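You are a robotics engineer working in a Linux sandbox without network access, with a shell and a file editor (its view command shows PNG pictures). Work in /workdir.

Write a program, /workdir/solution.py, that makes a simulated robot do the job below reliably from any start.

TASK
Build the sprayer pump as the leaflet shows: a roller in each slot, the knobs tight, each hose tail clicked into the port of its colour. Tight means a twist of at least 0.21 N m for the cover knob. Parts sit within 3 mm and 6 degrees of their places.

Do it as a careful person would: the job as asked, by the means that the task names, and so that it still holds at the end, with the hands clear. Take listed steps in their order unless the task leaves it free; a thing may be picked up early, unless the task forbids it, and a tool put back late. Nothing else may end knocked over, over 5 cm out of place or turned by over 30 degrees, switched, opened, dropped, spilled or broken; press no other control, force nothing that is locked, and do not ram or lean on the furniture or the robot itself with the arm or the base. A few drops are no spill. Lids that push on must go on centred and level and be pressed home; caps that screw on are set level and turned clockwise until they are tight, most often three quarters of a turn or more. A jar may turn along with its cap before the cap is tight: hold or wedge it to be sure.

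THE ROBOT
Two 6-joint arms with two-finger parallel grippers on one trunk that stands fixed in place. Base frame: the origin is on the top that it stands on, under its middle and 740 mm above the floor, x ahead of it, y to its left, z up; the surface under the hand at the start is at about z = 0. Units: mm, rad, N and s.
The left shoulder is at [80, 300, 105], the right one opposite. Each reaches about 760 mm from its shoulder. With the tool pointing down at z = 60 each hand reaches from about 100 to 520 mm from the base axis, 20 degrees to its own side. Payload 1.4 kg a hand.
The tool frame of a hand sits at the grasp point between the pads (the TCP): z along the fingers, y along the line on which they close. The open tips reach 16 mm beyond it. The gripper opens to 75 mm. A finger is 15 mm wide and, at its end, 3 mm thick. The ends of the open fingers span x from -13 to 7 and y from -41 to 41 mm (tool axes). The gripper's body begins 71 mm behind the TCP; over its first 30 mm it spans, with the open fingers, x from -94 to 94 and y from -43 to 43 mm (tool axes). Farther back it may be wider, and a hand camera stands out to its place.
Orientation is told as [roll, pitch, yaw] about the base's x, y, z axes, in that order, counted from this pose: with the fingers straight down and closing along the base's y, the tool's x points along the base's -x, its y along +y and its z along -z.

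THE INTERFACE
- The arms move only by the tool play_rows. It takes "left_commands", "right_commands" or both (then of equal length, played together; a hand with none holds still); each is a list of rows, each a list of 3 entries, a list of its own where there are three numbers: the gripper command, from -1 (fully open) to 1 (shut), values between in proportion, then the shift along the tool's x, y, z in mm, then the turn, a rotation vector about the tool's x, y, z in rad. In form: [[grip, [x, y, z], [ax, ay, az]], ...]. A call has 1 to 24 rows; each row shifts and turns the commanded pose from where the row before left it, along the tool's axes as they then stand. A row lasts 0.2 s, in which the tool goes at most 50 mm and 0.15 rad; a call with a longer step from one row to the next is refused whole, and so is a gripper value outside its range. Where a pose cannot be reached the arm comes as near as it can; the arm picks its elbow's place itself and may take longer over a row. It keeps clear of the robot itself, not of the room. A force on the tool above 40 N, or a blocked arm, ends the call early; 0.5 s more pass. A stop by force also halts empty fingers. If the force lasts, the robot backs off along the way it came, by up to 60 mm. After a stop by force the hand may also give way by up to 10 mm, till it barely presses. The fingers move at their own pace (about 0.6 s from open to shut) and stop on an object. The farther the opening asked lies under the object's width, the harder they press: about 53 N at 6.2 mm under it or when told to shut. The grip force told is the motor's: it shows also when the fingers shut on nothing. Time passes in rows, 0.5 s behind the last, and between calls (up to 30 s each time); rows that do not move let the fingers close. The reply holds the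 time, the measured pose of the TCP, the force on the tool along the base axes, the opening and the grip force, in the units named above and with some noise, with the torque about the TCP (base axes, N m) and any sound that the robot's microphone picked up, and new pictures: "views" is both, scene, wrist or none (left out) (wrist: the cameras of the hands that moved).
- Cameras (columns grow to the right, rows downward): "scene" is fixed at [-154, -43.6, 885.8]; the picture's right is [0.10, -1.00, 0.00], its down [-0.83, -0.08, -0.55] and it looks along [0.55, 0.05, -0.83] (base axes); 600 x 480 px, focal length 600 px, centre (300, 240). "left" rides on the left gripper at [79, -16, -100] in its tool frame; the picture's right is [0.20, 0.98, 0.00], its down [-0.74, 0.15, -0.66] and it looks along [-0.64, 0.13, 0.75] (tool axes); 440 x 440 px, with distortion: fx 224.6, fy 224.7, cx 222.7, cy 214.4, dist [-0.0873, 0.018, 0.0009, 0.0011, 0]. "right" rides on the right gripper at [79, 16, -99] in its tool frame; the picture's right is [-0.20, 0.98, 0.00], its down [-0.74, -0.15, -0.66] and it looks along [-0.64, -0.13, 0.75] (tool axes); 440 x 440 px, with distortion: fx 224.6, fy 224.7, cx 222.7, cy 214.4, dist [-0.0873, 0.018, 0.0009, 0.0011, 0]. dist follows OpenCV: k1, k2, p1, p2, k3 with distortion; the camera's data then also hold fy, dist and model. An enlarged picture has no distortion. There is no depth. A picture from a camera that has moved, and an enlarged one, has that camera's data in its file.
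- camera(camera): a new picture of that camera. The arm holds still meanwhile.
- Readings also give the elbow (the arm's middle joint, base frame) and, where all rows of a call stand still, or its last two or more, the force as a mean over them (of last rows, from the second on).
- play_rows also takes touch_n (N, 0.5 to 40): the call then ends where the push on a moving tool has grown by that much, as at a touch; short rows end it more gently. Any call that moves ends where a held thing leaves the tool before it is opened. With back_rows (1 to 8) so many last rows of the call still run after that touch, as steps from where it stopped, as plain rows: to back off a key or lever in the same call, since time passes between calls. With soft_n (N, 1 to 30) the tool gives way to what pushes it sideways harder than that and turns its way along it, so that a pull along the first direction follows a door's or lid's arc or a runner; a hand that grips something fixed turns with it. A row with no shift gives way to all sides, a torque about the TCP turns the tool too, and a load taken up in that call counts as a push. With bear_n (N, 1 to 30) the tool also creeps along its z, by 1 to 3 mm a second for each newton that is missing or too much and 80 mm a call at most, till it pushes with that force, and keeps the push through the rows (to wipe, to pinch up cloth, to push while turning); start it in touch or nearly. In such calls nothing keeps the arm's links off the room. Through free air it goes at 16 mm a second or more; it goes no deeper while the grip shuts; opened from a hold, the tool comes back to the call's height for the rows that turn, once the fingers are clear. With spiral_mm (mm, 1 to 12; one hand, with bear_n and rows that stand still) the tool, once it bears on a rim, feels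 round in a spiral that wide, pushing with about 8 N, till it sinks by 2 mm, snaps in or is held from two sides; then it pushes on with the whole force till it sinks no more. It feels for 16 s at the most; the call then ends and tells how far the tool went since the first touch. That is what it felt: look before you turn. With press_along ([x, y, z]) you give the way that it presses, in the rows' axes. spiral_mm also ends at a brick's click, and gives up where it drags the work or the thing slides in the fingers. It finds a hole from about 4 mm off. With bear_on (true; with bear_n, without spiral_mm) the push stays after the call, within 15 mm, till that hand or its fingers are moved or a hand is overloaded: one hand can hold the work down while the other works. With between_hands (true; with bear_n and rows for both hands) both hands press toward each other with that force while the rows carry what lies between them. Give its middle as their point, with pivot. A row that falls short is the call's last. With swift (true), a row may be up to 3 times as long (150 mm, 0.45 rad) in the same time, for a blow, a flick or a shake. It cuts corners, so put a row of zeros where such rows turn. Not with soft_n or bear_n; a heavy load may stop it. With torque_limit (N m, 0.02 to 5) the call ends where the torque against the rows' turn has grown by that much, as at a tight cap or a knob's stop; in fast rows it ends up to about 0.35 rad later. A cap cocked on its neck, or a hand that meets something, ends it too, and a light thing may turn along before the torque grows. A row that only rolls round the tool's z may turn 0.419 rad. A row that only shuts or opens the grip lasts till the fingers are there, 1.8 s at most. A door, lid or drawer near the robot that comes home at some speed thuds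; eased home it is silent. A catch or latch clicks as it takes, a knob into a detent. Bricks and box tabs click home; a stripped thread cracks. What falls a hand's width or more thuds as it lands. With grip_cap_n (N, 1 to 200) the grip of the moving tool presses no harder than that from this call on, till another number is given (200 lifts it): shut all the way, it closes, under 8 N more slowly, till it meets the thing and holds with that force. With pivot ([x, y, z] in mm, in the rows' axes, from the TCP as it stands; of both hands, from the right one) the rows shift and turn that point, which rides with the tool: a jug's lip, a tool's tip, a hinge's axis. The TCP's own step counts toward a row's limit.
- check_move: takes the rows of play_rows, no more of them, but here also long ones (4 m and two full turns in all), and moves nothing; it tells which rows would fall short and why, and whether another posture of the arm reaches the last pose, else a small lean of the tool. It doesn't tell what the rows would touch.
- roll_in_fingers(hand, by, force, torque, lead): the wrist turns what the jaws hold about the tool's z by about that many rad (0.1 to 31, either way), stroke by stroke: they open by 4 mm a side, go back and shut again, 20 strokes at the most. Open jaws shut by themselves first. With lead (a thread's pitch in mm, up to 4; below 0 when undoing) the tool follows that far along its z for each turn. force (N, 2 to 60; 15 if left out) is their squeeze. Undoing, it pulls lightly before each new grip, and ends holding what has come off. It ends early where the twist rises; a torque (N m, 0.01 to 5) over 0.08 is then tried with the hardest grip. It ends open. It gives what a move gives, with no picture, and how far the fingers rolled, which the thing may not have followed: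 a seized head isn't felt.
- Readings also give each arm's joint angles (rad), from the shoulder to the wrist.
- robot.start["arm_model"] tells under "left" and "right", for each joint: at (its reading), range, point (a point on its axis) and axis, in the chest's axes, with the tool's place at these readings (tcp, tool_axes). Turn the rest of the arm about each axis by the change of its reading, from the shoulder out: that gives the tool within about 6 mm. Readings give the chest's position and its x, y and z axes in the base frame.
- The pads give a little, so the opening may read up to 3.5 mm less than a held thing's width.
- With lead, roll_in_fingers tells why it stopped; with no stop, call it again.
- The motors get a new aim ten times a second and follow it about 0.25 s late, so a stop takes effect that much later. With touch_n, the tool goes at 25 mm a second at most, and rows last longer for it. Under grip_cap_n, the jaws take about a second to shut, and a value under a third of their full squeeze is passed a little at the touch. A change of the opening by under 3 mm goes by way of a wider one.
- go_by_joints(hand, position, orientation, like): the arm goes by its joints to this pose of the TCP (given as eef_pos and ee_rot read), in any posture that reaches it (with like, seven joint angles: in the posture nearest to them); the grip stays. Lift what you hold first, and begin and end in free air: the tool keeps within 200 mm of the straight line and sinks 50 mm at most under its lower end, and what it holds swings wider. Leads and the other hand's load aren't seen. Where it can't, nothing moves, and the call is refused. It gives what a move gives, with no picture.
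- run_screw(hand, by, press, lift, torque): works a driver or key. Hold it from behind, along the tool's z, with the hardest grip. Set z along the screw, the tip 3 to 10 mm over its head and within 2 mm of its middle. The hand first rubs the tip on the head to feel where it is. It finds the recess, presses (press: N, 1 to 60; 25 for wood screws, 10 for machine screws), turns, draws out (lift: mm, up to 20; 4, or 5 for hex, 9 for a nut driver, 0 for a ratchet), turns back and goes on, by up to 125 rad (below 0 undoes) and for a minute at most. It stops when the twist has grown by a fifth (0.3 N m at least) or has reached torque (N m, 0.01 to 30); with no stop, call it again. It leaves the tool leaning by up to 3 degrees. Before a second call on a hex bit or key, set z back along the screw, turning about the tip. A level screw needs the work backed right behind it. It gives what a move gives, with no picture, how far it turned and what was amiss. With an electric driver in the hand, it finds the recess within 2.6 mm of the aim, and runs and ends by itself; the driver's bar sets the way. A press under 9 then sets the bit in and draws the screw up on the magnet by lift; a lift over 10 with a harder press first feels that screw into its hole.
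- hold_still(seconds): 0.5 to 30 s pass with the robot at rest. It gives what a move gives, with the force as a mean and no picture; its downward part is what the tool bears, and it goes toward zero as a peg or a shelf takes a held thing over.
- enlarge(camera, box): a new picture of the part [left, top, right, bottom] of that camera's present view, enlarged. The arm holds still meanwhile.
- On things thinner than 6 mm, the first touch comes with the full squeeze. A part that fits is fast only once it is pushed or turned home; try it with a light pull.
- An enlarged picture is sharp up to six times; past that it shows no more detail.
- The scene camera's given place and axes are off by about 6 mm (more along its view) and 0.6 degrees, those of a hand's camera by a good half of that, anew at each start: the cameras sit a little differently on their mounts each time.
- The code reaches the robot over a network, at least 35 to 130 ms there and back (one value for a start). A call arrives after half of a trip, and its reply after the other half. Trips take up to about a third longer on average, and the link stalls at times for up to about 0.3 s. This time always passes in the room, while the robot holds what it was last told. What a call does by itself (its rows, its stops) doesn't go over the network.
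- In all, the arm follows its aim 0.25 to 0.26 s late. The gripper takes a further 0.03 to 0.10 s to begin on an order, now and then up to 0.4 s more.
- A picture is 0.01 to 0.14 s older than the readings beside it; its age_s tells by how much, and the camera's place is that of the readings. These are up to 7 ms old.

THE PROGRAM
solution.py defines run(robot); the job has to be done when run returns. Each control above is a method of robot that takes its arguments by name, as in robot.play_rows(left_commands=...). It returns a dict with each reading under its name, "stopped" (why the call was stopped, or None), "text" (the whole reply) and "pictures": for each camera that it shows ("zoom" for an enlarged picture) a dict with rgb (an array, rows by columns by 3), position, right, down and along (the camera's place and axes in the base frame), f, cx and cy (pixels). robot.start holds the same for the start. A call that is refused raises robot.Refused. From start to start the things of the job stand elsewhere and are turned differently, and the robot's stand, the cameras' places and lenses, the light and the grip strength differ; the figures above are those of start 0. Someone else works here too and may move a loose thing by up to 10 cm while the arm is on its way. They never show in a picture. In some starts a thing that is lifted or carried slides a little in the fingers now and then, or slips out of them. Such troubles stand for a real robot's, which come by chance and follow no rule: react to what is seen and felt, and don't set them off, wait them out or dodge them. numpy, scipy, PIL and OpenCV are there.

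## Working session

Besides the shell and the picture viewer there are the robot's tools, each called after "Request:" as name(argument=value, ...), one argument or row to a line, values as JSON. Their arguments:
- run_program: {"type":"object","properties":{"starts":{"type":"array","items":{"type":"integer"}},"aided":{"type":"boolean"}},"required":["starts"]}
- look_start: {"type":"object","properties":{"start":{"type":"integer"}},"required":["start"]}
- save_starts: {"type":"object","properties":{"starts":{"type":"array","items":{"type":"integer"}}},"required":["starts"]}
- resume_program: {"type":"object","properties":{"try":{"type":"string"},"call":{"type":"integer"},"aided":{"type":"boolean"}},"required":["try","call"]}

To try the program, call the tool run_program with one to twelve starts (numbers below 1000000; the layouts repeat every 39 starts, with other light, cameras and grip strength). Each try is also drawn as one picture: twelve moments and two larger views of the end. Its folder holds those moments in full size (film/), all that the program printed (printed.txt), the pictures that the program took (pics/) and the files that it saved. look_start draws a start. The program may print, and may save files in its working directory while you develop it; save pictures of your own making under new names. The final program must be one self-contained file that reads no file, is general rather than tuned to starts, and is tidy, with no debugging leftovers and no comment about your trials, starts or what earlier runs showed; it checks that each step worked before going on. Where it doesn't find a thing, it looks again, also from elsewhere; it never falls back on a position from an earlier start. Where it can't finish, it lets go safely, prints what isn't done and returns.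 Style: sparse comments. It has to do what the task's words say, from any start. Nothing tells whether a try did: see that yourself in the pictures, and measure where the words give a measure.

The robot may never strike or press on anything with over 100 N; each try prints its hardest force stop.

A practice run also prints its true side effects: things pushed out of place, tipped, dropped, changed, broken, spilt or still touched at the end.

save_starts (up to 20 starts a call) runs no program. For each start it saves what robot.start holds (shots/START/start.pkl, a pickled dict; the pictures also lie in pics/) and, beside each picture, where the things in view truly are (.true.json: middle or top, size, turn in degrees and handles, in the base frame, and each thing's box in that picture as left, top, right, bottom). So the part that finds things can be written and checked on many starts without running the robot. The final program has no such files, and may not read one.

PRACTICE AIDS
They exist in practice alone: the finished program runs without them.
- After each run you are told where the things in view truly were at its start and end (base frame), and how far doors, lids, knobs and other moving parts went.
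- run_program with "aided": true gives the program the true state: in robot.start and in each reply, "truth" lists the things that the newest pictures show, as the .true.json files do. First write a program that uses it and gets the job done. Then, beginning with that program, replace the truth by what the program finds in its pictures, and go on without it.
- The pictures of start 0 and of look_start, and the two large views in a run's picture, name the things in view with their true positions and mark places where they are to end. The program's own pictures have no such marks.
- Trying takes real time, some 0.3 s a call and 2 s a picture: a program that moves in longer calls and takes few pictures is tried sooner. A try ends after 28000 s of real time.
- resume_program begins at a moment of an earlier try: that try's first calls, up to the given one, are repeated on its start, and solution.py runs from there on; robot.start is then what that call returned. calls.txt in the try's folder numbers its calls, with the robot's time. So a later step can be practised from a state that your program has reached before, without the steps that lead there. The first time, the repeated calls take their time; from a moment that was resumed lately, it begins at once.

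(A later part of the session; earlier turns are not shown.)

Request:
run_program(
  starts=[76,88,89,90,91,92,93,94,95,96,97,98],
  aided=true,
)

```text
start 76: the program ran to its end; ended at 1631 s after 1232 calls; force stops 0; side effects: none; picture: runs/053_start76/film.png
truly, at the start (base frame, mm): rotor middle [537.0, 134.0, 60.0], turned -135.0 degrees; roller middle [527.0, 258.0, 30.0], turned -135.0 degrees; roller middle [491.0, 223.0, 30.0], turned -135.0 degrees; roller middle [456.0, 187.0, 30.0], turned -135.0 degrees; roller middle [490.0, 295.0, 30.0], turned -135.0 degrees; roller middle [455.0, 260.0, 30.0], turned -135.0 degrees; roller middle [419.0, 224.0, 30.0], turned -135.0 degrees; pump cover middle [261.0, -140.0, 39.0], turned -135.0 degrees; bearing middle [329.0, 166.0, 24.0], turned -135.0 degrees; cover knob middle [202.0, -4.0, 26.0], turned -135.0 degrees; cover knob middle [158.0, -47.0, 26.0], turned -135.0 degrees; cover knob middle [114.0, -91.0, 26.0], turned -135.0 degrees; green hose tail middle [279.0, 117.0, 43.0], turned -135.0 degrees; red hose tail middle [237.0, 74.0, 43.0], turned -135.0 degrees; lid middle [315.0, -428.0, 173.0], turned -135.0 degrees; spray can middle [315.0, -428.0, 89.0], turned -135.0 degrees
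truly, at the end (base frame, mm): rotor middle [361.0, 50.0, 70.0], turned -134.0 degrees; roller middle [385.0, 45.0, 50.0], turned -161.0 degrees; roller middle [345.0, 32.0, 50.0], turned 149.0 degrees; roller middle [378.0, 67.0, 50.0], turned -122.0 degrees; roller middle [355.0, 72.0, 50.0], turned -60.0 degrees; roller middle [339.0, 55.0, 50.0], turned 87.0 degrees; pump cover middle [371.0, 40.0, 79.0], turned -135.0 degrees; bearing middle [361.0, 50.0, 86.0], turned -152.0 degrees; cover knob middle [404.0, 7.0, 88.0], turned -46.0 degrees; cover knob middle [379.0, 99.0, 88.0], turned -30.0 degrees; cover knob middle [312.0, 32.0, 88.0], turned -35.0 degrees; green hose tail middle [426.0, 107.0, 69.0], turned -135.0 degrees; red hose tail middle [304.0, -15.0, 69.0], turned -135.0 degrees; lid middle [315.0, -428.0, 173.0], turned -135.0 degrees; spray can middle [315.0, -428.0, 89.0], turned -135.0 degrees; pump body middle [371.0, 40.0, 49.0], turned -135.0 degrees
knob 1: the hand does not get to its place
The pump is built.

start 88: the program ran to its end; ended at 1259 s after 954 calls; force stops 0; side effects: none; picture: runs/053_start88/film.png
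truly, at the start (base frame, mm): rotor middle [537.0, 134.0, 60.0], turned -135.0 degrees; roller middle [527.0, 258.0, 30.0], turned -135.0 degrees; roller middle [491.0, 223.0, 30.0], turned -135.0 degrees; roller middle [456.0, 187.0, 30.0], turned -135.0 degrees; roller middle [490.0, 295.0, 30.0], turned -135.0 degrees; roller middle [455.0, 260.0, 30.0], turned -135.0 degrees; roller middle [419.0, 224.0, 30.0], turned -135.0 degrees; pump cover middle [261.0, -140.0, 39.0], turned -135.0 degrees; bearing middle [329.0, 166.0, 24.0], turned -135.0 degrees; cover knob middle [202.0, -4.0, 26.0], turned -135.0 degrees; cover knob middle [158.0, -47.0, 26.0], turned -135.0 degrees; cover knob middle [114.0, -91.0, 26.0], turned -135.0 degrees; green hose tail middle [279.0, 117.0, 43.0], turned -135.0 degrees; red hose tail middle [237.0, 74.0, 43.0], turned -135.0 degrees; lid middle [315.0, -428.0, 173.0], turned -135.0 degrees; spray can middle [315.0, -428.0, 89.0], turned -135.0 degrees
truly, at the end (base frame, mm): rotor middle [361.0, 51.0, 70.0], turned -135.0 degrees; roller middle [383.0, 44.0, 50.0], turned -145.0 degrees; roller middle [344.0, 34.0, 50.0], turned 142.0 degrees; roller middle [377.0, 67.0, 50.0], turned -122.0 degrees; roller middle [355.0, 73.0, 50.0], turned -60.0 degrees; roller middle [338.0, 57.0, 50.0], turned 82.0 degrees; pump cover middle [370.0, 41.0, 79.0], turned -135.0 degrees; bearing middle [360.0, 51.0, 86.0], turned -147.0 degrees; cover knob middle [403.0, 8.0, 88.0], turned -62.0 degrees; cover knob middle [378.0, 100.0, 88.0], turned -29.0 degrees; cover knob middle [311.0, 33.0, 88.0], turned -38.0 degrees; green hose tail middle [425.0, 108.0, 69.0], turned -135.0 degrees; red hose tail middle [303.0, -14.0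, 69.0], turned -135.0 degrees; lid middle [315.0, -428.0, 173.0], turned -135.0 degrees; spray can middle [315.0, -428.0, 89.0], turned -135.0 degrees; pump body middle [370.0, 41.0, 49.0], turned -135.0 degrees
The pump is built.

start 89: the program ran to its end; ended at 1367 s after 966 calls; force stops 0; side effects: none; picture: runs/053_start89/film.png
truly, at the start (base frame, mm): rotor middle [537.0, 134.0, 60.0], turned -135.0 degrees; roller middle [527.0, 258.0, 30.0], turned -135.0 degrees; roller middle [491.0, 223.0, 30.0], turned -135.0 degrees; roller middle [456.0, 187.0, 30.0], turned -135.0 degrees; roller middle [490.0, 295.0, 30.0], turned -135.0 degrees; roller middle [455.0, 260.0, 30.0], turned -135.0 degrees; roller middle [419.0, 224.0, 30.0], turned -135.0 degrees; pump cover middle [261.0, -140.0, 39.0], turned -135.0 degrees; bearing middle [329.0, 166.0, 24.0], turned -135.0 degrees; cover knob middle [202.0, -4.0, 26.0], turned -135.0 degrees; cover knob middle [158.0, -47.0, 26.0], turned -135.0 degrees; cover knob middle [114.0, -91.0, 26.0], turned -135.0 degrees; green hose tail middle [279.0, 117.0, 43.0], turned -135.0 degrees; red hose tail middle [237.0, 74.0, 43.0], turned -135.0 degrees; lid middle [315.0, -428.0, 173.0], turned -135.0 degrees; spray can middle [315.0, -428.0, 89.0], turned -135.0 degrees
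truly, at the end (base frame, mm): rotor middle [361.0, 50.0, 70.0], turned -135.0 degrees; roller middle [384.0, 44.0, 50.0], turned -147.0 degrees; roller middle [367.0, 27.0, 50.0], turned 173.0 degrees; roller middle [344.0, 34.0, 50.0], turned 121.0 degrees; roller middle [377.0, 67.0, 50.0], turned -120.0 degrees; roller middle [355.0, 75.0, 50.0], turned -61.0 degrees; roller middle [338.0, 56.0, 50.0], turned 81.0 degrees; pump cover middle [370.0, 41.0, 79.0], turned -135.0 degrees; bearing middle [360.0, 50.0, 86.0], turned -147.0 degrees; cover knob middle [403.0, 8.0, 88.0], turned -73.0 degrees; cover knob middle [379.0, 100.0, 88.0], turned -25.0 degrees; cover knob middle [311.0, 33.0, 88.0], turned -33.0 degrees; green hose tail middle [425.0, 107.0, 69.0], turned -136.0 degrees; red hose tail middle [303.0, -14.0, 69.0], turned -136.0 degrees; lid middle [315.0, -428.0, 173.0], turned -135.0 degrees; spray can middle [315.0, -428.0, 89.0], turned -135.0 degrees
The pump is built.

start 90: the program ran to its end; ended at 1291 s after 1006 calls; force stops 0; side effects: none; picture: runs/053_start90/film.png
truly, at the start (base frame, mm): rotor middle [537.0, 134.0, 60.0], turned -135.0 degrees; roller middle [527.0, 258.0, 30.0], turned -135.0 degrees; roller middle [491.0, 223.0, 30.0], turned -135.0 degrees; roller middle [456.0, 187.0, 30.0], turned -135.0 degrees; roller middle [490.0, 295.0, 30.0], turned -135.0 degrees; roller middle [455.0, 260.0, 30.0], turned -135.0 degrees; roller middle [419.0, 224.0, 30.0], turned -135.0 degrees; pump cover middle [261.0, -140.0, 39.0], turned -135.0 degrees; bearing middle [329.0, 166.0, 24.0], turned -135.0 degrees; cover knob middle [202.0, -4.0, 26.0], turned -135.0 degrees; cover knob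 middle [158.0, -47.0, 26.0], turned -135.0 degrees; cover knob middle [114.0, -91.0, 26.0], turned -135.0 degrees; green hose tail middle [279.0, 117.0, 43.0], turned -135.0 degrees; red hose tail middle [237.0, 74.0, 43.0], turned -135.0 degrees; lid middle [315.0, -428.0, 173.0], turned -135.0 degrees; spray can middle [315.0, -428.0, 89.0], turned -135.0 degrees
truly, at the end (base frame, mm): rotor middle [361.0, 50.0, 70.0], turned -136.0 degrees; roller middle [383.0, 43.0, 50.0], turned -143.0 degrees; roller middle [366.0, 27.0, 50.0], turned 178.0 degrees; roller middle [343.0, 33.0, 50.0], turned 127.0 degrees; roller middle [377.0, 67.0, 50.0], turned -120.0 degrees; roller middle [354.0, 73.0, 50.0], turned -69.0 degrees; roller middle [338.0, 56.0, 50.0], turned 83.0 degrees; pump cover middle [370.0, 40.0, 79.0], turned -135.0 degrees; bearing middle [361.0, 50.0, 86.0], turned -150.0 degrees; cover knob middle [403.0, 7.0, 88.0], turned -72.0 degrees; cover knob middle [379.0, 99.0, 88.0], turned -26.0 degrees; cover knob middle [311.0, 32.0, 88.0], turned -32.0 degrees; green hose tail middle [425.0, 107.0, 69.0], turned -136.0 degrees; red hose tail middle [303.0, -14.0, 69.0], turned -135.0 degrees; lid middle [315.0, -428.0, 173.0], turned -135.0 degrees; spray can middle [315.0, -428.0, 89.0], turned -135.0 degrees
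The pump is built.

start 91: the program ran to its end; ended at 1329 s after 992 calls; force stops 0; side effects: none; picture: runs/053_start91/film.png
truly, at the start (base frame, mm): rotor middle [537.0, 134.0, 60.0], turned -135.0 degrees; roller middle [527.0, 258.0, 30.0], turned -135.0 degrees; roller middle [491.0, 223.0, 30.0], turned -135.0 degrees; roller middle [456.0, 187.0, 30.0], turned -135.0 degrees; roller middle [490.0, 295.0, 30.0], turned -135.0 degrees; roller middle [455.0, 260.0, 30.0], turned -135.0 degrees; roller middle [419.0, 224.0, 30.0], turned -135.0 degrees; pump cover middle [261.0, -140.0, 39.0], turned -135.0 degrees; bearing middle [329.0, 166.0, 24.0], turned -135.0 degrees; cover knob middle [202.0, -4.0, 26.0], turned -135.0 degrees; cover knob middle [158.0, -47.0, 26.0], turned -135.0 degrees; cover knob middle [114.0, -91.0, 26.0], turned -135.0 degrees; green hose tail middle [279.0, 117.0, 43.0], turned -135.0 degrees; red hose tail middle [237.0, 74.0, 43.0], turned -135.0 degrees; lid middle [315.0, -428.0, 173.0], turned -135.0 degrees; spray can middle [315.0, -428.0, 89.0], turned -135.0 degrees
truly, at the end (base frame, mm): rotor middle [361.0, 50.0, 70.0], turned -135.0 degrees; roller middle [384.0, 44.0, 50.0], turned -143.0 degrees; roller middle [368.0, 24.0, 50.0], turned 159.0 degrees; roller middle [344.0, 33.0, 50.0], turned 177.0 degrees; roller middle [378.0, 67.0, 50.0], turned -159.0 degrees; roller middle [354.0, 73.0, 50.0], turned 165.0 degrees; roller middle [337.0, 57.0, 50.0], turned -143.0 degrees; pump cover middle [370.0, 40.0, 79.0], turned -135.0 degrees; bearing middle [361.0, 50.0, 86.0], turned -154.0 degrees; cover knob middle [403.0, 8.0, 88.0], turned -77.0 degrees; cover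 knob middle [379.0, 100.0, 88.0], turned -55.0 degrees; cover knob middle [311.0, 33.0, 88.0], turned -58.0 degrees; green hose tail middle [425.0, 107.0, 69.0], turned -135.0 degrees; red hose tail middle [303.0, -14.0, 69.0], turned -136.0 degrees; lid middle [315.0, -428.0, 173.0], turned -135.0 degrees; spray can middle [315.0, -428.0, 89.0], turned -135.0 degrees
Not done: the seating of a roller

start 92: the program ran to its end; ended at 1338 s after 1026 calls; force stops 0; side effects: none; picture: runs/053_start92/film.png
truly, at the start (base frame, mm): rotor middle [537.0, 134.0, 60.0], turned -135.0 degrees; roller middle [527.0, 258.0, 30.0], turned -135.0 degrees; roller middle [491.0, 223.0, 30.0], turned -135.0 degrees; roller middle [456.0, 187.0, 30.0], turned -135.0 degrees; roller middle [490.0, 295.0, 30.0], turned -135.0 degrees; roller middle [455.0, 260.0, 30.0], turned -135.0 degrees; roller middle [419.0, 224.0, 30.0], turned -135.0 degrees; pump cover middle [261.0, -140.0, 39.0], turned -135.0 degrees; bearing middle [329.0, 166.0, 24.0], turned -135.0 degrees; cover knob middle [114.0, -91.0, 26.0], turned -135.0 degrees; green hose tail middle [279.0, 117.0, 43.0], turned -135.0 degrees; red hose tail middle [237.0, 74.0, 43.0], turned -135.0 degrees; lid middle [315.0, -428.0, 173.0], turned -135.0 degrees; spray can middle [315.0, -428.0, 89.0], turned -135.0 degrees; ear defenders middle [159.0, -499.0, 41.0], turned -155.0 degrees; pump body middle [370.0, 40.0, 49.0], turned -135.0 degrees
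truly, at the end (base frame, mm): rotor middle [361.0, 49.0, 70.0], turned -135.0 degrees; roller middle [384.0, 43.0, 50.0], turned -131.0 degrees; roller middle [366.0, 27.0, 50.0], turned 175.0 degrees; roller middle [344.0, 33.0, 50.0], turned 122.0 degrees; roller middle [378.0, 66.0, 50.0], turned -106.0 degrees; roller middle [355.0, 72.0, 50.0], turned -64.0 degrees; roller middle [338.0, 55.0, 50.0], turned 83.0 degrees; pump cover middle [371.0, 40.0, 79.0], turned -135.0 degrees; bearing middle [361.0, 49.0, 86.0], turned -151.0 degrees; cover knob middle [403.0, 7.0, 88.0], turned -71.0 degrees; cover knob middle [379.0, 99.0, 88.0], turned -28.0 degrees; cover knob middle [311.0, 32.0, 88.0], turned -35.0 degrees; green hose tail middle [425.0, 107.0, 69.0], turned -135.0 degrees; red hose tail middle [303.0, -15.0, 69.0], turned -135.0 degrees; lid middle [315.0, -428.0, 173.0], turned -135.0 degrees; spray can middle [315.0, -428.0, 89.0], turned -135.0 degrees
The pump is built.

start 93: the program ran to its end; ended at 1268 s after 974 calls; force stops 0; side effects: none; picture: runs/053_start93/film.png
truly, at the start (base frame, mm): rotor middle [537.0, 134.0, 60.0], turned -135.0 degrees; roller middle [527.0, 258.0, 30.0], turned -135.0 degrees; roller middle [491.0, 223.0, 30.0], turned -135.0 degrees; roller middle [456.0, 187.0, 30.0], turned -135.0 degrees; roller middle [490.0, 295.0, 30.0], turned -135.0 degrees; roller middle [455.0, 260.0, 30.0], turned -135.0 degrees; roller middle [419.0, 224.0, 30.0], turned -135.0 degrees; pump cover middle [261.0, -140.0, 39.0], turned -135.0 degrees; bearing middle [329.0, 166.0, 24.0], turned -135.0 degrees; cover knob middle [202.0, -4.0, 26.0], turned -135.0 degrees; cover knob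 middle [158.0, -47.0, 26.0], turned -135.0 degrees; cover knob middle [114.0, -91.0, 26.0], turned -135.0 degrees; green hose tail middle [279.0, 117.0, 43.0], turned -135.0 degrees; red hose tail middle [237.0, 74.0, 43.0], turned -135.0 degrees; lid middle [315.0, -428.0, 173.0], turned -135.0 degrees; spray can middle [315.0, -428.0, 89.0], turned -135.0 degrees
truly, at the end (base frame, mm): rotor middle [360.0, 51.0, 70.0], turned -135.0 degrees; roller middle [383.0, 45.0, 50.0], turned -142.0 degrees; roller middle [343.0, 33.0, 50.0], turned 129.0 degrees; roller middle [376.0, 68.0, 50.0], turned -120.0 degrees; roller middle [354.0, 73.0, 50.0], turned -60.0 degrees; roller middle [337.0, 56.0, 50.0], turned 78.0 degrees; pump cover middle [370.0, 41.0, 79.0], turned -135.0 degrees; bearing middle [360.0, 50.0, 86.0], turned -148.0 degrees; cover knob middle [403.0, 8.0, 88.0], turned -71.0 degrees; cover knob middle [378.0, 100.0, 88.0], turned -27.0 degrees; cover knob middle [311.0, 33.0, 88.0], turned -31.0 degrees; green hose tail middle [425.0, 108.0, 69.0], turned -135.0 degrees; red hose tail middle [303.0, -14.0, 69.0], turned -136.0 degrees; lid middle [315.0, -428.0, 173.0], turned -135.0 degrees; spray can middle [315.0, -428.0, 89.0], turned -135.0 degrees; ear defenders middle [159.0, -499.0, 41.0], turned -155.0 degrees
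The pump is built.

start 94: the program ran to its end; ended at 1374 s after 1041 calls; force stops 0; side effects: none; picture: runs/053_start94/film.png
truly, at the start (base frame, mm): rotor middle [537.0, 134.0, 60.0], turned -135.0 degrees; roller middle [527.0, 258.0, 30.0], turned -135.0 degrees; roller middle [491.0, 223.0, 30.0], turned -135.0 degrees; roller middle [456.0, 187.0, 30.0], turned -135.0 degrees; roller middle [490.0, 295.0, 30.0], turned -135.0 degrees; roller middle [455.0, 260.0, 30.0], turned -135.0 degrees; roller middle [419.0, 224.0, 30.0], turned -135.0 degrees; pump cover middle [261.0, -140.0, 39.0], turned -135.0 degrees; bearing middle [329.0, 166.0, 24.0], turned -135.0 degrees; cover knob middle [202.0, -4.0, 26.0], turned -135.0 degrees; cover knob middle [158.0, -47.0, 26.0], turned -135.0 degrees; cover knob middle [114.0, -91.0, 26.0], turned -135.0 degrees; green hose tail middle [279.0, 117.0, 43.0], turned -135.0 degrees; red hose tail middle [237.0, 74.0, 43.0], turned -135.0 degrees; lid middle [315.0, -428.0, 173.0], turned -135.0 degrees; spray can middle [315.0, -428.0, 89.0], turned -135.0 degrees
truly, at the end (base frame, mm): rotor middle [361.0, 50.0, 70.0], turned -135.0 degrees; roller middle [386.0, 43.0, 50.0], turned -144.0 degrees; roller middle [368.0, 27.0, 50.0], turned 162.0 degrees; roller middle [344.0, 33.0, 50.0], turned 124.0 degrees; roller middle [377.0, 67.0, 50.0], turned -104.0 degrees; roller middle [354.0, 72.0, 50.0], turned -19.0 degrees; roller middle [338.0, 56.0, 50.0], turned 87.0 degrees; pump cover middle [370.0, 40.0, 79.0], turned -136.0 degrees; bearing middle [361.0, 50.0, 86.0], turned -148.0 degrees; cover knob middle [403.0, 7.0, 88.0], turned -87.0 degrees; cover knob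 middle [379.0, 99.0, 88.0], turned -41.0 degrees; cover knob middle [311.0, 32.0, 88.0], turned -44.0 degrees; green hose tail middle [425.0, 107.0, 69.0], turned -135.0 degrees; red hose tail middle [303.0, -14.0, 69.0], turned -135.0 degrees; lid middle [315.0, -428.0, 173.0], turned -135.0 degrees; spray can middle [315.0, -428.0, 89.0], turned -135.0 degrees
The pump is built.

start 95: the program ran to its end; ended at 1344 s after 999 calls; force stops 0; side effects: none; picture: runs/053_start95/film.png
truly, at the start (base frame, mm): rotor middle [537.0, 134.0, 60.0], turned -135.0 degrees; roller middle [527.0, 258.0, 30.0], turned -135.0 degrees; roller middle [491.0, 223.0, 30.0], turned -135.0 degrees; roller middle [456.0, 187.0, 30.0], turned -135.0 degrees; roller middle [490.0, 295.0, 30.0], turned -135.0 degrees; roller middle [455.0, 260.0, 30.0], turned -135.0 degrees; roller middle [419.0, 224.0, 30.0], turned -135.0 degrees; pump cover middle [261.0, -140.0, 39.0], turned -135.0 degrees; bearing middle [329.0, 166.0, 24.0], turned -135.0 degrees; cover knob middle [202.0, -4.0, 26.0], turned -135.0 degrees; cover knob middle [158.0, -47.0, 26.0], turned -135.0 degrees; cover knob middle [114.0, -91.0, 26.0], turned -135.0 degrees; green hose tail middle [279.0, 117.0, 43.0], turned -135.0 degrees; lid middle [315.0, -428.0, 173.0], turned -135.0 degrees; spray can middle [315.0, -428.0, 89.0], turned -135.0 degrees; pump leaflet middle [492.0, -191.0, 133.0], turned -136.0 degrees
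truly, at the end (base frame, mm): rotor middle [360.0, 50.0, 70.0], turned -135.0 degrees; roller middle [383.0, 44.0, 50.0], turned -142.0 degrees; roller middle [366.0, 28.0, 50.0], turned 174.0 degrees; roller middle [343.0, 34.0, 50.0], turned 127.0 degrees; roller middle [377.0, 67.0, 50.0], turned -120.0 degrees; roller middle [354.0, 73.0, 50.0], turned -69.0 degrees; roller middle [336.0, 56.0, 50.0], turned 76.0 degrees; pump cover middle [370.0, 40.0, 79.0], turned -135.0 degrees; bearing middle [360.0, 50.0, 86.0], turned -140.0 degrees; cover knob middle [403.0, 7.0, 88.0], turned -71.0 degrees; cover knob middle [311.0, 32.0, 88.0], turned -42.0 degrees; red hose tail middle [303.0, -14.0, 69.0], turned -135.0 degrees; lid middle [315.0, -428.0, 173.0], turned -135.0 degrees; spray can middle [315.0, -428.0, 89.0], turned -135.0 degrees; pump body middle [370.0, 40.0, 49.0], turned -135.0 degrees; ear defenders middle [159.0, -499.0, 41.0], turned -155.0 degrees
knob 3: it is no longer where it was
The pump is built.

start 96: the program ran to its end; ended at 1318 s after 995 calls; force stops 0; side effects: none; picture: runs/053_start96/film.png
truly, at the start (base frame, mm): rotor middle [537.0, 134.0, 60.0], turned -135.0 degrees; roller middle [527.0, 258.0, 30.0], turned -135.0 degrees; roller middle [491.0, 223.0, 30.0], turned -135.0 degrees; roller middle [456.0, 187.0, 30.0], turned -135.0 degrees; roller middle [490.0, 295.0, 30.0], turned -135.0 degrees; roller middle [455.0, 260.0, 30.0], turned -135.0 degrees; roller middle [419.0, 224.0, 30.0], turned -135.0 degrees; pump cover middle [261.0, -140.0, 39.0], turned -135.0 degrees; bearing middle [329.0, 166.0, 24.0], turned -135.0 degrees; cover knob middle [202.0, -4.0, 26.0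], turned -135.0 degrees; cover knob middle [158.0, -47.0, 26.0], turned -135.0 degrees; cover knob middle [114.0, -91.0, 26.0], turned -135.0 degrees; green hose tail middle [279.0, 117.0, 43.0], turned -135.0 degrees; red hose tail middle [237.0, 74.0, 43.0], turned -135.0 degrees; lid middle [315.0, -428.0, 173.0], turned -135.0 degrees; spray can middle [315.0, -428.0, 89.0], turned -135.0 degrees
truly, at the end (base frame, mm): rotor middle [361.0, 50.0, 70.0], turned -135.0 degrees; roller middle [384.0, 44.0, 50.0], turned -147.0 degrees; roller middle [344.0, 34.0, 50.0], turned 137.0 degrees; roller middle [378.0, 66.0, 50.0], turned -121.0 degrees; roller middle [355.0, 74.0, 50.0], turned -60.0 degrees; roller middle [338.0, 56.0, 50.0], turned 79.0 degrees; pump cover middle [370.0, 40.0, 79.0], turned -135.0 degrees; bearing middle [361.0, 50.0, 86.0], turned -147.0 degrees; cover knob middle [403.0, 7.0, 88.0], turned -65.0 degrees; cover knob middle [379.0, 99.0, 88.0], turned -32.0 degrees; cover knob middle [311.0, 32.0, 88.0], turned -36.0 degrees; green hose tail middle [425.0, 107.0, 69.0], turned -135.0 degrees; red hose tail middle [303.0, -14.0, 69.0], turned -135.0 degrees; lid middle [315.0, -428.0, 173.0], turned -135.0 degrees; spray can middle [315.0, -428.0, 89.0], turned -135.0 degrees; pump body middle [370.0, 41.0, 49.0], turned -135.0 degrees
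The pump is built.

start 97: the program ran to its end; ended at 1376 s after 985 calls; force stops 0; side effects: none; picture: runs/053_start97/film.png
truly, at the start (base frame, mm): rotor middle [537.0, 134.0, 60.0], turned -135.0 degrees; roller middle [527.0, 258.0, 30.0], turned -135.0 degrees; roller middle [491.0, 223.0, 30.0], turned -135.0 degrees; roller middle [456.0, 187.0, 30.0], turned -135.0 degrees; roller middle [490.0, 295.0, 30.0], turned -135.0 degrees; roller middle [455.0, 260.0, 30.0], turned -135.0 degrees; roller middle [419.0, 224.0, 30.0], turned -135.0 degrees; pump cover middle [261.0, -140.0, 39.0], turned -135.0 degrees; bearing middle [329.0, 166.0, 24.0], turned -135.0 degrees; cover knob middle [202.0, -4.0, 26.0], turned -135.0 degrees; cover knob middle [158.0, -47.0, 26.0], turned -135.0 degrees; cover knob middle [114.0, -91.0, 26.0], turned -135.0 degrees; green hose tail middle [279.0, 117.0, 43.0], turned -135.0 degrees; red hose tail middle [237.0, 74.0, 43.0], turned -135.0 degrees; lid middle [315.0, -428.0, 173.0], turned -135.0 degrees; spray can middle [315.0, -428.0, 89.0], turned -135.0 degrees
truly, at the end (base frame, mm): rotor middle [361.0, 50.0, 70.0], turned -135.0 degrees; roller middle [383.0, 44.0, 50.0], turned -144.0 degrees; roller middle [343.0, 33.0, 50.0], turned 142.0 degrees; roller middle [378.0, 66.0, 50.0], turned -121.0 degrees; roller middle [355.0, 73.0, 50.0], turned -68.0 degrees; roller middle [338.0, 56.0, 50.0], turned 75.0 degrees; pump cover middle [370.0, 40.0, 79.0], turned -136.0 degrees; bearing middle [360.0, 50.0, 86.0], turned -88.0 degrees; cover knob middle [403.0, 8.0, 88.0], turned -56.0 degrees; cover knob middle [379.0, 100.0, 88.0], turned -29.0 degrees; cover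 knob middle [311.0, 32.0, 88.0], turned -37.0 degrees; green hose tail middle [425.0, 107.0, 69.0], turned -135.0 degrees; red hose tail middle [303.0, -14.0, 69.0], turned -135.0 degrees; lid middle [315.0, -428.0, 173.0], turned -135.0 degrees; spray can middle [315.0, -428.0, 89.0], turned -135.0 degrees; pump body middle [370.0, 41.0, 49.0], turned -135.0 degrees
bearing: it slipped out of the fingers
knob 1: it is no longer where it was
The pump is built.

start 98: the program ran to its end; ended at 1292 s after 977 calls; force stops 0; side effects: none; picture: runs/053_start98/film.png
truly, at the start (base frame, mm): rotor middle [537.0, 134.0, 60.0], turned -135.0 degrees; roller middle [527.0, 258.0, 30.0], turned -135.0 degrees; roller middle [491.0, 223.0, 30.0], turned -135.0 degrees; roller middle [456.0, 187.0, 30.0], turned -135.0 degrees; roller middle [490.0, 295.0, 30.0], turned -135.0 degrees; roller middle [455.0, 260.0, 30.0], turned -135.0 degrees; roller middle [419.0, 224.0, 30.0], turned -135.0 degrees; pump cover middle [261.0, -140.0, 39.0], turned -135.0 degrees; bearing middle [329.0, 166.0, 24.0], turned -135.0 degrees; cover knob middle [202.0, -4.0, 26.0], turned -135.0 degrees; cover knob middle [158.0, -47.0, 26.0], turned -135.0 degrees; cover knob middle [114.0, -91.0, 26.0], turned -135.0 degrees; green hose tail middle [279.0, 117.0, 43.0], turned -135.0 degrees; red hose tail middle [237.0, 74.0, 43.0], turned -135.0 degrees; lid middle [315.0, -428.0, 173.0], turned -135.0 degrees; spray can middle [315.0, -428.0, 89.0], turned -135.0 degrees
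truly, at the end (base frame, mm): rotor middle [361.0, 50.0, 70.0], turned -136.0 degrees; roller middle [384.0, 44.0, 50.0], turned -143.0 degrees; roller middle [344.0, 34.0, 50.0], turned 146.0 degrees; roller middle [378.0, 67.0, 50.0], turned -116.0 degrees; roller middle [355.0, 73.0, 50.0], turned -72.0 degrees; roller middle [338.0, 57.0, 50.0], turned 78.0 degrees; pump cover middle [370.0, 41.0, 79.0], turned -135.0 degrees; bearing middle [361.0, 50.0, 86.0], turned -145.0 degrees; cover knob middle [403.0, 8.0, 88.0], turned -64.0 degrees; cover knob middle [379.0, 100.0, 88.0], turned -25.0 degrees; cover knob middle [311.0, 33.0, 88.0], turned -33.0 degrees; green hose tail middle [425.0, 107.0, 69.0], turned -135.0 degrees; red hose tail middle [303.0, -14.0, 69.0], turned -135.0 degrees; lid middle [315.0, -428.0, 173.0], turned -135.0 degrees; spray can middle [315.0, -428.0, 89.0], turned -135.0 degrees; pump body middle [370.0, 41.0, 49.0], turned -135.0 degrees
The pump is built.
```

```bash
cd /workdir && cp final_049.py solution.py
```

```text
(no output)
```

```bash
cd /workdir && f=runs/053_start91/dbg.txt; grep -E "STEP|NUDGE|SEATT|SEAT |PLAN" $f | sed -n 1,45p | cut -c1-190; echo; n=$(grep -n "^NUDGE " $f | head -1 | cut -d: -f1); sed -n "$n,\$p" $f | awk '/NUDGED/{print; exit} {print}' | grep -v "  fit " | cut -c1-200 | head -120
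```

```text
STEP rotor call 51 t 75 12:37:43
PLAN rotor (-186.06 60.52 106.00 yaw -0.6 lean 0.00 0.00) -> (0.00 -5.00 116.50 yaw 0.0 lean 0.00 0.00) tilt 0.54 swing -0.22 0.13 room 18.3 cpu 3.8
  SEAT rotor [-0.56 -0.84 -0.05]
  SEATT rotor est seat (0.27 -3.88 117.60 yaw 0.1 lean -0.09 -0.26) true [ 0.  -4.7 70. ] 0.0 0 [24.0, 116.0]
STEP roller 1 call 107 t 130 12:39:30
PLAN roller (-166.67 -86.55 45.00 yaw -1.3 lean 0.00 0.00) -> (11.85 -25.52 65.60 yaw -7.5 lean 0.00 0.00) tilt 0.42 swing 0.04 0.42 room -10.9 cpu 0.6
  SEAT roller [ 0.47 -1.48  0.02]
  SEATT roller est seat (11.95 -23.79 65.96 yaw -7.4 lean 0.09 -0.21) true [ 12.  -26.7  50. ] -8.0 0 [34.0, 65.0]
STEP roller 2 call 150 t 167 12:40:31
PLAN roller (-217.28 -86.37 45.00 yaw 0.7 lean 0.00 0.00) -> (-12.11 -24.62 65.60 yaw -60.0 lean 0.00 0.00) tilt 0.48 swing -0.03 -0.56 room -11.3 cpu 0.8
  SEAT roller [ 0.23 -0.39  0.  ]
  SEATT roller est seat (-11.56 -23.87 65.93 yaw -60.2 lean -0.06 0.05) true [-11.3 -26.   50. ] 300.0 0 [34.0, 65.0]
STEP roller 3 call 187 t 203 12:41:33
PLAN roller (-166.19 -34.87 45.00 yaw -4.9 lean 0.00 0.00) -> (24.03 -3.97 65.60 yaw -52.5 lean 0.00 0.00) tilt 0.12 swing -1.66 -2.04 room -9.1 cpu 0.8
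  SEAT roller [0.73 0.3  0.  ]
  SEATT roller est seat (22.56 -3.77 62.87 yaw -53.0 lean 0.87 -0.59) true [24.  -4.7 50. ] 312.0 0 [34.0, 65.0]
STEP roller 4 call 228 t 250 12:42:41
PLAN roller (-267.57 -86.46 45.00 yaw 1.7 lean 0.00 0.00) -> (-24.13 -4.71 65.60 yaw -22.5 lean 0.00 0.00) tilt 0.12 swing 1.87 2.04 room -9.1 cpu 1.0
  SEAT roller [-0.06 -0.28  0.03]
  SEATT roller est seat (-24.06 -4.57 65.59 yaw -22.4 lean -0.07 0.02) true [-24.   -4.7  50. ] -23.0 0 [34.0, 65.0]
STEP roller 5 call 264 t 286 12:43:39
PLAN roller (-217.71 -33.31 45.00 yaw -0.1 lean 0.00 0.00) -> (11.65 16.14 65.60 yaw -67.5 lean 0.00 0.00) tilt 0.24 swing 0.03 -0.62 room -9.9 cpu 1.0
  SEAT roller [1.58 3.12 0.04]
  SEATT roller est seat (11.40 16.27 65.80 yaw -67.6 lean -0.07 -0.11) true [12.7 19.3 50. ] 295.0 0 [34.0, 65.0]
NUDGE 3.6
NUDGED False
STEP roller 6 call 304 t 332 12:45:01
PLAN roller (-267.66 -33.83 45.00 yaw 1.2 lean 0.00 0.00) -> (-12.00 16.08 65.60 yaw -7.5 lean 0.00 0.00) tilt 0.24 swing -0.03 0.37 room -9.9 cpu 1.3
  SEAT roller [0.46 0.07 0.01]
  SEATT roller est seat (-11.65 16.18 66.22 yaw -6.8 lean -0.04 -0.10) true [-12.   15.8  50. ] -8.0 0 [34.0, 65.0]
STEP cover call 343 t 370 12:46:00
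PLAN cover (202.60 46.01 51.00 yaw 0.1 lean 0.00 0.00) -> (0.00 -5.00 91.20 yaw 0.0 lean 0.00 0.00) tilt 0.30 swing 0.05 -0.39 room 13.3 cpu 1.5
  SEAT cover [ 0.49  0.49 -0.18]
  SEATT pump cover est seat (0.21 -4.63 91.72 yaw -0.0 lean -0.07 -0.06) true [ 0.   9.4 79. ] 0.0 0 [66.0, 91.0]
STEP bearing call 401 t 424 12:47:23
PLAN bearing (-60.57 -110.06 34.00 yaw -3.5 lean 0.00 0.00) -> (0.00 -5.00 96.20 yaw -15.0 lean 0.00 0.00) tilt 0.30 swing -0.03 -0.00 room -3.3 cpu 1.6
  SEAT bearing [ 0.34  0.35 -0.04]
  SEATT bearing est seat (-0.06 -4.31 96.51 yaw -14.9 lean 0.02 0.62) true [ 0.  -4.7 86. ] -19.0 0 [76.0, 96.0]
STEP knob 1 call 444 t 461 12:48:42
PLAN knob (148.06 -77.74 38.00 yaw 60.2 lean 0.00 0.00) -> (0.00 55.00 100.30 yaw 142.5 lean 0.00 0.00) tilt 0.48 angle 2.09 cpu 2.4
  SEAT knob [-0.33  0.12  0.06]
  SEATT cover knob est seat (0.33 55.75 100.55 yaw 142.9 lean 0.15 0.07) true [ 0.  54.7 88. ] 58.0 0 [76.0, 100.0]
STEP knob 2 call 608 t 724 12:59:19
PLAN knob (210.49 -77.86 38.00 yaw 0.3 lean 0.00 0.00) -> (-47.63 -27.50 100.30 yaw 105.0 lean 0.00 0.00) tilt 0.24 angle 2.36 cpu 1.2
  SEAT knob [0.34 0.03 0.04]

NUDGE 3.6
NUDGED False
```

```bash
cd /workdir && f=runs/053_start76/dbg.txt; grep "  cal" $f | tail -1; n=$(grep -n "STEP knob 1" $f | cut -d: -f1); sed -n "$n,\$p" $f | awk '/STEP knob 2/{exit} {print}' | grep -E "^ ?[0-9 ]{3,4} +[0-9]|FAIL|PLAN|ANCHOR" | awk 'NR==1 || NR>30' | cut -c1-175 | head -70
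```

```text
  cal 12 rms [0.45 0.37 0.27 0.09 0.08 0.07] off [-1.72  1.37 -0.89  7.45  2.06  0.99] back [0.13 0.02 0.01 0.05 0.07 0.06] flange [0.49 0.13 -0.57 | -0.12 0.02 -0.02] pump in base (345.92 59.29 5.89 yaw -132.8 lean 1.12 0.36)
PLAN knob (149.30 -78.78 38.00 yaw -0.0 lean 0.00 0.00) -> (0.00 55.00 100.30 yaw 112.5 lean 0.00 0.00) tilt 0.18 angle 3.01 cpu 0.5
 741  759.9 n1  foot   0.1  54.7  84.0 lag   0.6  -1.3  12.1 |   1.1   0.0   0.3 F   0.3  12.0   8.6 Tz -0.08 s0 0.2 w 29.1 59.3  
 742  760.8 n1  foot   0.1  54.8  84.0 lag   0.6  -1.2  12.4 |   1.1   0.0   0.3 F  -0.6   9.5   8.1 Tz -0.02 s0 0.2 w 29.1 58.8  
 743  761.7 n1  foot  -0.3  54.7  83.6 lag   0.1  -1.3  12.3 |   1.1   0.0   0.3 F   0.4   9.7   8.5 Tz -0.01 s0 0.2 w 29.1 59.2  
 744  762.6 n1  foot  -0.1  54.7  83.4 lag   0.4  -1.3  12.4 |   1.1   0.0   0.3 F   1.3 -10.4  -1.7 Tz 0.00 s0 0.2 w 29.1 58.8  
 745  763.4 n1  foot  -0.2  54.9  83.3 lag   0.2  -1.1  14.8 |   1.1   0.0   0.3 F  -0.4   7.5  11.8 Tz -0.04 s0 -0.2 w 29.1 58.9  
 746  764.3 n1  foot  -0.7  54.8  83.2 lag  -0.2  -1.2  14.1 |   1.1   0.0   0.3 F   0.1  -6.7   1.9 Tz 0.02 s0 -0.2 w 29.1 58.9  
 747  765.1 n1  foot  -0.4  55.0  82.9 lag   0.0  -1.1  16.0 |   1.1   0.0   0.3 F   0.8   6.4  13.2 Tz -0.02 s0 0.2 w 29.1 58.9  
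 748  772.2 n23 foot   0.7  55.6  81.6 lag   0.9  -0.5  14.7 |   1.2  -0.5   1.8 F   0.5   6.3  11.4 Tz 0.09 s0 1.0 w 29.1 59.2  {'torque_limit': 0.25}
 749  773.8 n3  foot  -0.4  52.1  78.4 lag  -0.1  -3.6  11.5 |   0.5  -0.2   1.3 F  -0.5   0.6   2.7 Tz 0.05 s0 1.0 w 47.1 0.0  
 750  779.0 n23 foot   1.9  55.0  75.2 lag   2.2  -0.9   8.3 |   0.7  -0.2  -1.7 F  -0.9  11.3   2.6 Tz -0.04 s0 -1.0 w 47.1 0.1  
 752  780.3 n2  foot  -0.9  63.2  96.3 lag  -0.5   6.3  11.5 |   3.0  -0.2   0.2 F  -1.1 -10.0  -6.1 Tz -0.06 s0 1.0 w 47.1 0.1  
 753  781.3 n1  foot  -1.1  64.7  92.1 lag  -0.6   8.0   7.3 |   2.5  -0.0   0.0 F   0.3 -17.2  -1.0 Tz 0.02 s0 1.0 w 47.5 2.7  
 754  782.1 n1  foot  -1.2  63.9  91.1 lag  -0.6   7.2   6.2 |   2.9   0.1   0.6 F  -1.9  -2.0   8.8 Tz -0.11 s0 1.0 w 46.8 0.0  
 755  783.0 n1  foot  -1.1  62.4  89.0 lag  -0.3   5.7   4.1 |   2.8   0.3   0.8 F  -1.0   4.0  18.7 Tz -0.17 s0 1.0 w 46.4 0.1  
 756  783.9 n1  foot  -1.2  63.7  90.7 lag  -0.4   6.8   5.8 |   3.1   0.3   0.9 F  -1.1   5.1  16.9 Tz -0.14 s0 0.2 w 46.8 0.2  
FAIL regrip Failure('the hand does not get to its place')
FAIL fit_knob Failure('the hand does not get to its place')
 758  785.5 n3  tip   -1.5  67.4 106.5 lag  -0.8  11.1   6.7 |   4.1   0.3   1.4 F  -0.6   5.5  16.7 Tz -0.11 s0 1.0 w 57.9 0.0  
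 759  787.5 n7  tip   -1.4  70.6 142.1 lag   0.2   2.1  -4.6 |   0.7   0.3  -0.2 F  -0.8  -2.4  -4.9 Tz -0.02 s0 -0.6 w 58.7 0.1  
PLAN knob (0.00 55.00 108.37 yaw 112.5 lean 0.00 0.00) -> (0.00 55.00 100.30 yaw -157.5 lean 0.00 0.00) tilt 0.18 angle 3.01 cpu 0.5
  ANCHOR left ok [-0.70 -2.27 -0.09 | 0.50 -0.20 -0.06]
 762  790.6 n4  tip   -1.2  65.6 127.1 lag  -0.7   8.6   3.3 |   2.3   0.3   0.5 F  -0.8  -1.8  -1.3 Tz 0.05 s0 -0.6 w 46.7 0.1  
 763  791.5 n1  tip   -1.1  61.2 122.2 lag  -0.6   4.5  -1.7 |   1.0   0.2  -0.0 F   0.9  -4.4  -3.5 Tz 0.08 s0 -0.6 w 46.7 0.0  
 764  792.4 n1  tip   -0.6  60.6 123.3 lag  -0.2   3.9  -0.6 |   1.1   0.2  -0.1 F  -0.1  -4.8  -5.7 Tz 0.02 s0 -0.6 w 46.7 0.1  
 765  793.2 n1  tip   -0.6  54.5 121.7 lag  -0.2  -1.9  -2.1 |   0.1   0.1  -0.0 F  -0.2  10.0   2.1 Tz 0.09 s0 -0.6 w 46.7 0.0  
 766  794.1 n1  tip   -0.2  56.2 123.4 lag   0.2  -0.4  -0.4 |   0.5   0.2  -0.1 F  -1.1  -4.4  -5.6 Tz 0.06 s0 -0.6 w 46.7 0.1  
 767  795.2 n2  tip   -0.9  53.5 102.8 lag  -0.5  -2.2   3.0 |   0.8   0.1  -0.0 F   0.4 -10.9  -6.8 Tz 0.02 s0 0.2 w 46.7 0.1  
 768  796.4 n3  foot  -0.7  54.1  88.0 lag  -0.3  -1.8   3.2 |   0.9  -0.0  -0.0 F   0.3 -11.3  -5.6 Tz 0.05 s0 0.2 w 46.7 0.1  
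 769  797.3 n1  foot  -0.7  54.1  88.0 lag  -0.3  -1.8   3.2 |   0.9  -0.0   0.1 F  -0.1 -10.8  -5.3 Tz 0.06 s0 0.2 w 46.7 0.1  
 771  798.5 n1  foot  -0.4  50.0  83.5 lag  -0.4  -4.0  -0.3 |  -0.4   0.1   0.1 F  -0.5  10.0   2.0 Tz 0.02 s0 1.0 w 46.7 0.1  
 772  799.4 n1  foot  -0.5  51.9  85.3 lag  -0.5  -2.4   1.5 |   0.1   0.1   0.1 F  -0.3  -6.9  -5.1 Tz 0.06 s0 1.0 w 46.7 0.0  
 773  800.2 n1  foot  -0.0  54.1  85.5 lag   0.0  -0.4   1.7 |   0.4   0.1   0.0 F  -0.9 -12.0  -6.6 Tz 0.02 s0 1.0 w 46.7 0.0  
 774  801.7 n3  foot  -0.1  53.8  85.5 lag  -0.0  -0.7   1.8 |   0.4   0.1  -0.5 F  -0.4   6.3   5.0 Tz -0.01 s0 0.2 w 29.5 59.5  
 775  808.6 n23 foot   1.9  53.6  84.8 lag   1.7  -0.9   1.1 |   0.2  -0.4   4.3 F   0.8 -12.2   0.3 Tz 0.08 s0 1.0 w 29.5 58.8  {'torque_limit': 0.25}
 776  810.0 n3  foot   1.6  57.3  84.6 lag   1.4   2.5   0.8 |   0.9  -0.2  -0.1 F  -0.2 -10.1  -6.3 Tz 0.05 s0 1.0 w 47.8 0.1  
 777  815.5 n23 foot   4.4  52.6  84.5 lag   4.1  -1.7   0.7 |   0.0  -0.4  -1.7 F   0.6  -9.3  -4.1 Tz -0.08 s0 -1.0 w 47.8 0.2  
 779  816.6 n1  foot   4.3  54.6  84.9 lag   4.3  -0.3   2.2 |   0.3  -0.3  -1.3 F   0.5  -9.0  -3.8 Tz -0.04 s0 -1.0 w 47.8 0.0  
 780  817.4 n1  foot   1.7  54.7  83.9 lag   1.8  -0.1   1.1 |   0.3  -0.2  -0.5 F  -0.5  -0.9   0.7 Tz -0.09 s0 -1.0 w 47.8 0.0  
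 781  818.3 n1  foot   0.5  52.6  81.5 lag   0.5  -2.0  -1.2 |  -0.2  -0.3  -0.2 F   0.5  -1.3   0.1 Tz -0.05 s0 -1.0 w 47.8 0.1  
 782  819.1 n1  foot  -0.7  55.6  81.8 lag  -0.5   0.9  -0.9 |   0.1  -0.2  -0.1 F   0.4  -7.3  -3.6 Tz -0.05 s0 -1.0 w 47.8 0.0  
 783  820.6 n3  foot  -0.5  53.8  80.8 lag  -0.4  -0.7  -2.0 |  -0.3  -0.3  -0.1 F   1.5 -11.3  -0.7 Tz -0.07 s0 -1.0 w 29.0 59.0  
 784  826.3 n23 foot  -1.5  53.4  80.2 lag  -1.3  -1.3  -2.6 |  -0.4  -0.1   5.2 F   2.7  -8.9  -0.1 Tz 0.12 s0 1.0 w 29.0 58.7  {'torque_limit': 0.25}
 785  827.8 n3  foot  -1.9  58.3  81.8 lag  -1.7   3.2  -1.0 |   0.6   0.1   1.1 F   1.0  -7.0  -3.3 Tz 0.07 s0 0.2 w 47.0 0.1  
 786  833.3 n23 foot  -0.7  54.5  81.9 lag  -0.5  -0.2  -0.9 |  -0.0  -0.1  -0.4 F  -0.2   0.8   1.2 Tz -0.06 s0 -1.0 w 47.0 0.1  
 788  834.4 n1  foot  -0.6  54.9  82.1 lag  -0.4   0.0  -0.5 |   0.1  -0.0  -0.1 F   0.6 -10.1  -4.4 Tz -0.06 s0 -1.0 w 47.0 0.0  
 789  835.8 n3  foot  -0.8  53.9  81.0 lag  -0.6  -0.8  -1.6 |  -0.1  -0.1  -0.0 F   1.1   0.1   0.2 Tz 0.04 s0 -1.0 w 29.6 59.0  
 790  841.1 n23 foot  -1.6  53.5  80.4 lag  -1.4  -1.3  -2.2 |  -0.3  -0.2   4.8 F   5.0 -17.6  -0.9 Tz 0.11 s0 1.0 w 29.6 58.8  {'torque_limit': 0.25}
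 791  842.7 n3  foot  -2.7  57.5  81.3 lag  -2.4   2.3  -1.3 |   0.6  -0.1   0.9 F   1.1  -8.2  -6.0 Tz 0.01 s0 1.0 w 47.3 0.0  
 792  848.0 n23 foot  -1.0  53.4  81.4 lag  -0.8  -1.3  -1.1 |  -0.3  -0.2  -1.5 F  -0.2  -6.7  -3.2 Tz -0.07 s0 -1.0 w 47.3 0.1  
 794  849.0 n1  foot  -1.5  54.5  81.4 lag  -1.1  -0.3  -0.7 |  -0.0  -0.3  -0.0 F   0.3   0.7   0.6 Tz -0.08 s0 -1.0 w 47.3 0.0  
 795  850.5 n3  foot  -1.4  54.0  80.6 lag  -1.1  -0.6  -1.5 |  -0.1  -0.3   0.1 F   0.3 -10.2   0.1 Tz -0.06 s0 -1.0 w 29.1 58.9  
 796  856.6 n23 foot  -0.8  53.6  80.2 lag  -0.6  -1.2  -1.9 |  -0.3  -0.5   3.1 F   2.1  -0.4   1.9 Tz 0.10 s0 1.0 w 29.1 58.9  {'torque_limit': 0.25}
 797  858.0 n3  foot  -2.5  57.4  81.5 lag  -2.1   2.2  -0.6 |   0.6  -0.3   1.2 F   1.3 -12.1  -6.1 Tz 0.04 s0 1.0 w 47.2 0.0  
 798  863.3 n23 foot  -1.5  53.2  81.8 lag  -1.2  -1.5  -0.3 |  -0.2  -0.4  -1.5 F   0.9 -11.2  -5.6 Tz -0.11 s0 -1.0 w 47.2 0.1  
 800  864.4 n1  foot  -1.7  53.9  81.6 lag  -1.4  -0.7   0.7 |  -0.0  -0.4  -0.2 F  -0.2   0.3   1.3 Tz -0.07 s0 -0.2 w 47.2 0.1  
 801  865.9 n3  foot  -1.1  54.0  80.8 lag  -0.9  -0.6  -0.0 |  -0.1  -0.5  -0.1 F   1.1   1.0   0.5 Tz -0.09 s0 -1.0 w 29.0 58.8  
 802  872.7 n23 foot  -0.2  53.7  80.2 lag   0.1  -1.0  -0.8 |  -0.2  -0.5   2.9 F   0.8 -15.5  -0.1 Tz 0.10 s0 1.0 w 29.0 58.7  {'torque_limit': 0.25}
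 803  874.2 n3  foot  -2.2  53.8  79.0 lag  -1.8  -0.9  -1.9 |  -0.2  -0.1   1.1 F   0.9   3.5   1.6 Tz 0.03 s0 1.0 w 46.9 0.0  
 804  879.5 n23 foot  -1.3  50.6  79.4 lag  -1.0  -3.8  -1.5 |  -0.8  -0.2  -1.6 F  -0.7  -1.7  -0.0 Tz -0.09 s0 -1.0 w 46.9 0.1  
 806  880.5 n1  foot  -1.6  51.8  79.6 lag  -1.4  -3.0  -1.1 |  -0.6  -0.2  -0.3 F   0.0 -10.5  -5.0 Tz -0.10 s0 -1.0 w 46.9 0.0  
 807  881.4 n1  foot  -2.1  56.8  80.9 lag  -1.8   1.6   0.1 |   0.1  -0.1  -0.1 F   0.6  -8.3  -2.9 Tz -0.09 s0 -0.2 w 46.9 0.1  
 808  882.2 n1  foot  -1.7  55.9  80.1 lag  -1.4   0.9  -0.6 |   0.0  -0.2  -0.1 F   0.6   3.6   2.9 Tz -0.07 s0 -0.2 w 46.9 0.1  
 809  883.7 n3  foot  -2.3  54.5  79.0 lag  -2.0  -0.4  -1.7 |  -0.4  -0.1  -0.4 F  -0.0 -17.8  -4.6 Tz 0.08 s0 0.6 w 29.4 58.8  
 810  889.0 n23 foot  -0.2  54.2  78.7 lag  -0.0  -0.8  -2.0 |  -0.3  -0.2   2.2 F   1.8   7.5   2.4 Tz 0.10 s0 1.0 w 29.4 59.2  {'torque_limit': 0.25}
 811  890.4 n3  foot  -1.1  57.2  80.4 lag  -0.9   1.9  -0.4 |   0.4  -0.2   0.9 F   1.4 -11.7  -4.6 Tz 0.09 s0 1.0 w 47.4 0.0  
 812  895.9 n23 foot   0.7  54.5  80.8 lag   0.8  -0.5   0.1 |  -0.2  -0.3  -0.6 F   0.9  -8.8  -4.1 Tz -0.05 s0 -1.0 w 47.4 0.1  
 814  897.0 n1  foot   0.6  52.7  78.5 lag   0.8  -2.0  -1.4 |  -0.6  -0.3  -0.3 F   0.2   4.5   2.1 Tz -0.11 s0 -1.0 w 47.4 0.1  
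 815  897.9 n1  foot   0.4  54.0  80.2 lag   0.6  -0.9   0.3 |  -0.2  -0.3  -0.3 F   0.9  -9.1  -5.0 Tz -0.12 s0 -1.0 w 47.4 0.0  
 816  899.4 n3  foot   0.3  55.3  81.1 lag   0.6   0.2   1.2 |   0.1  -0.2  -0.3 F  -0.3   7.9   7.7 Tz -0.12 s0 -0.6 w 29.1 59.0  
```

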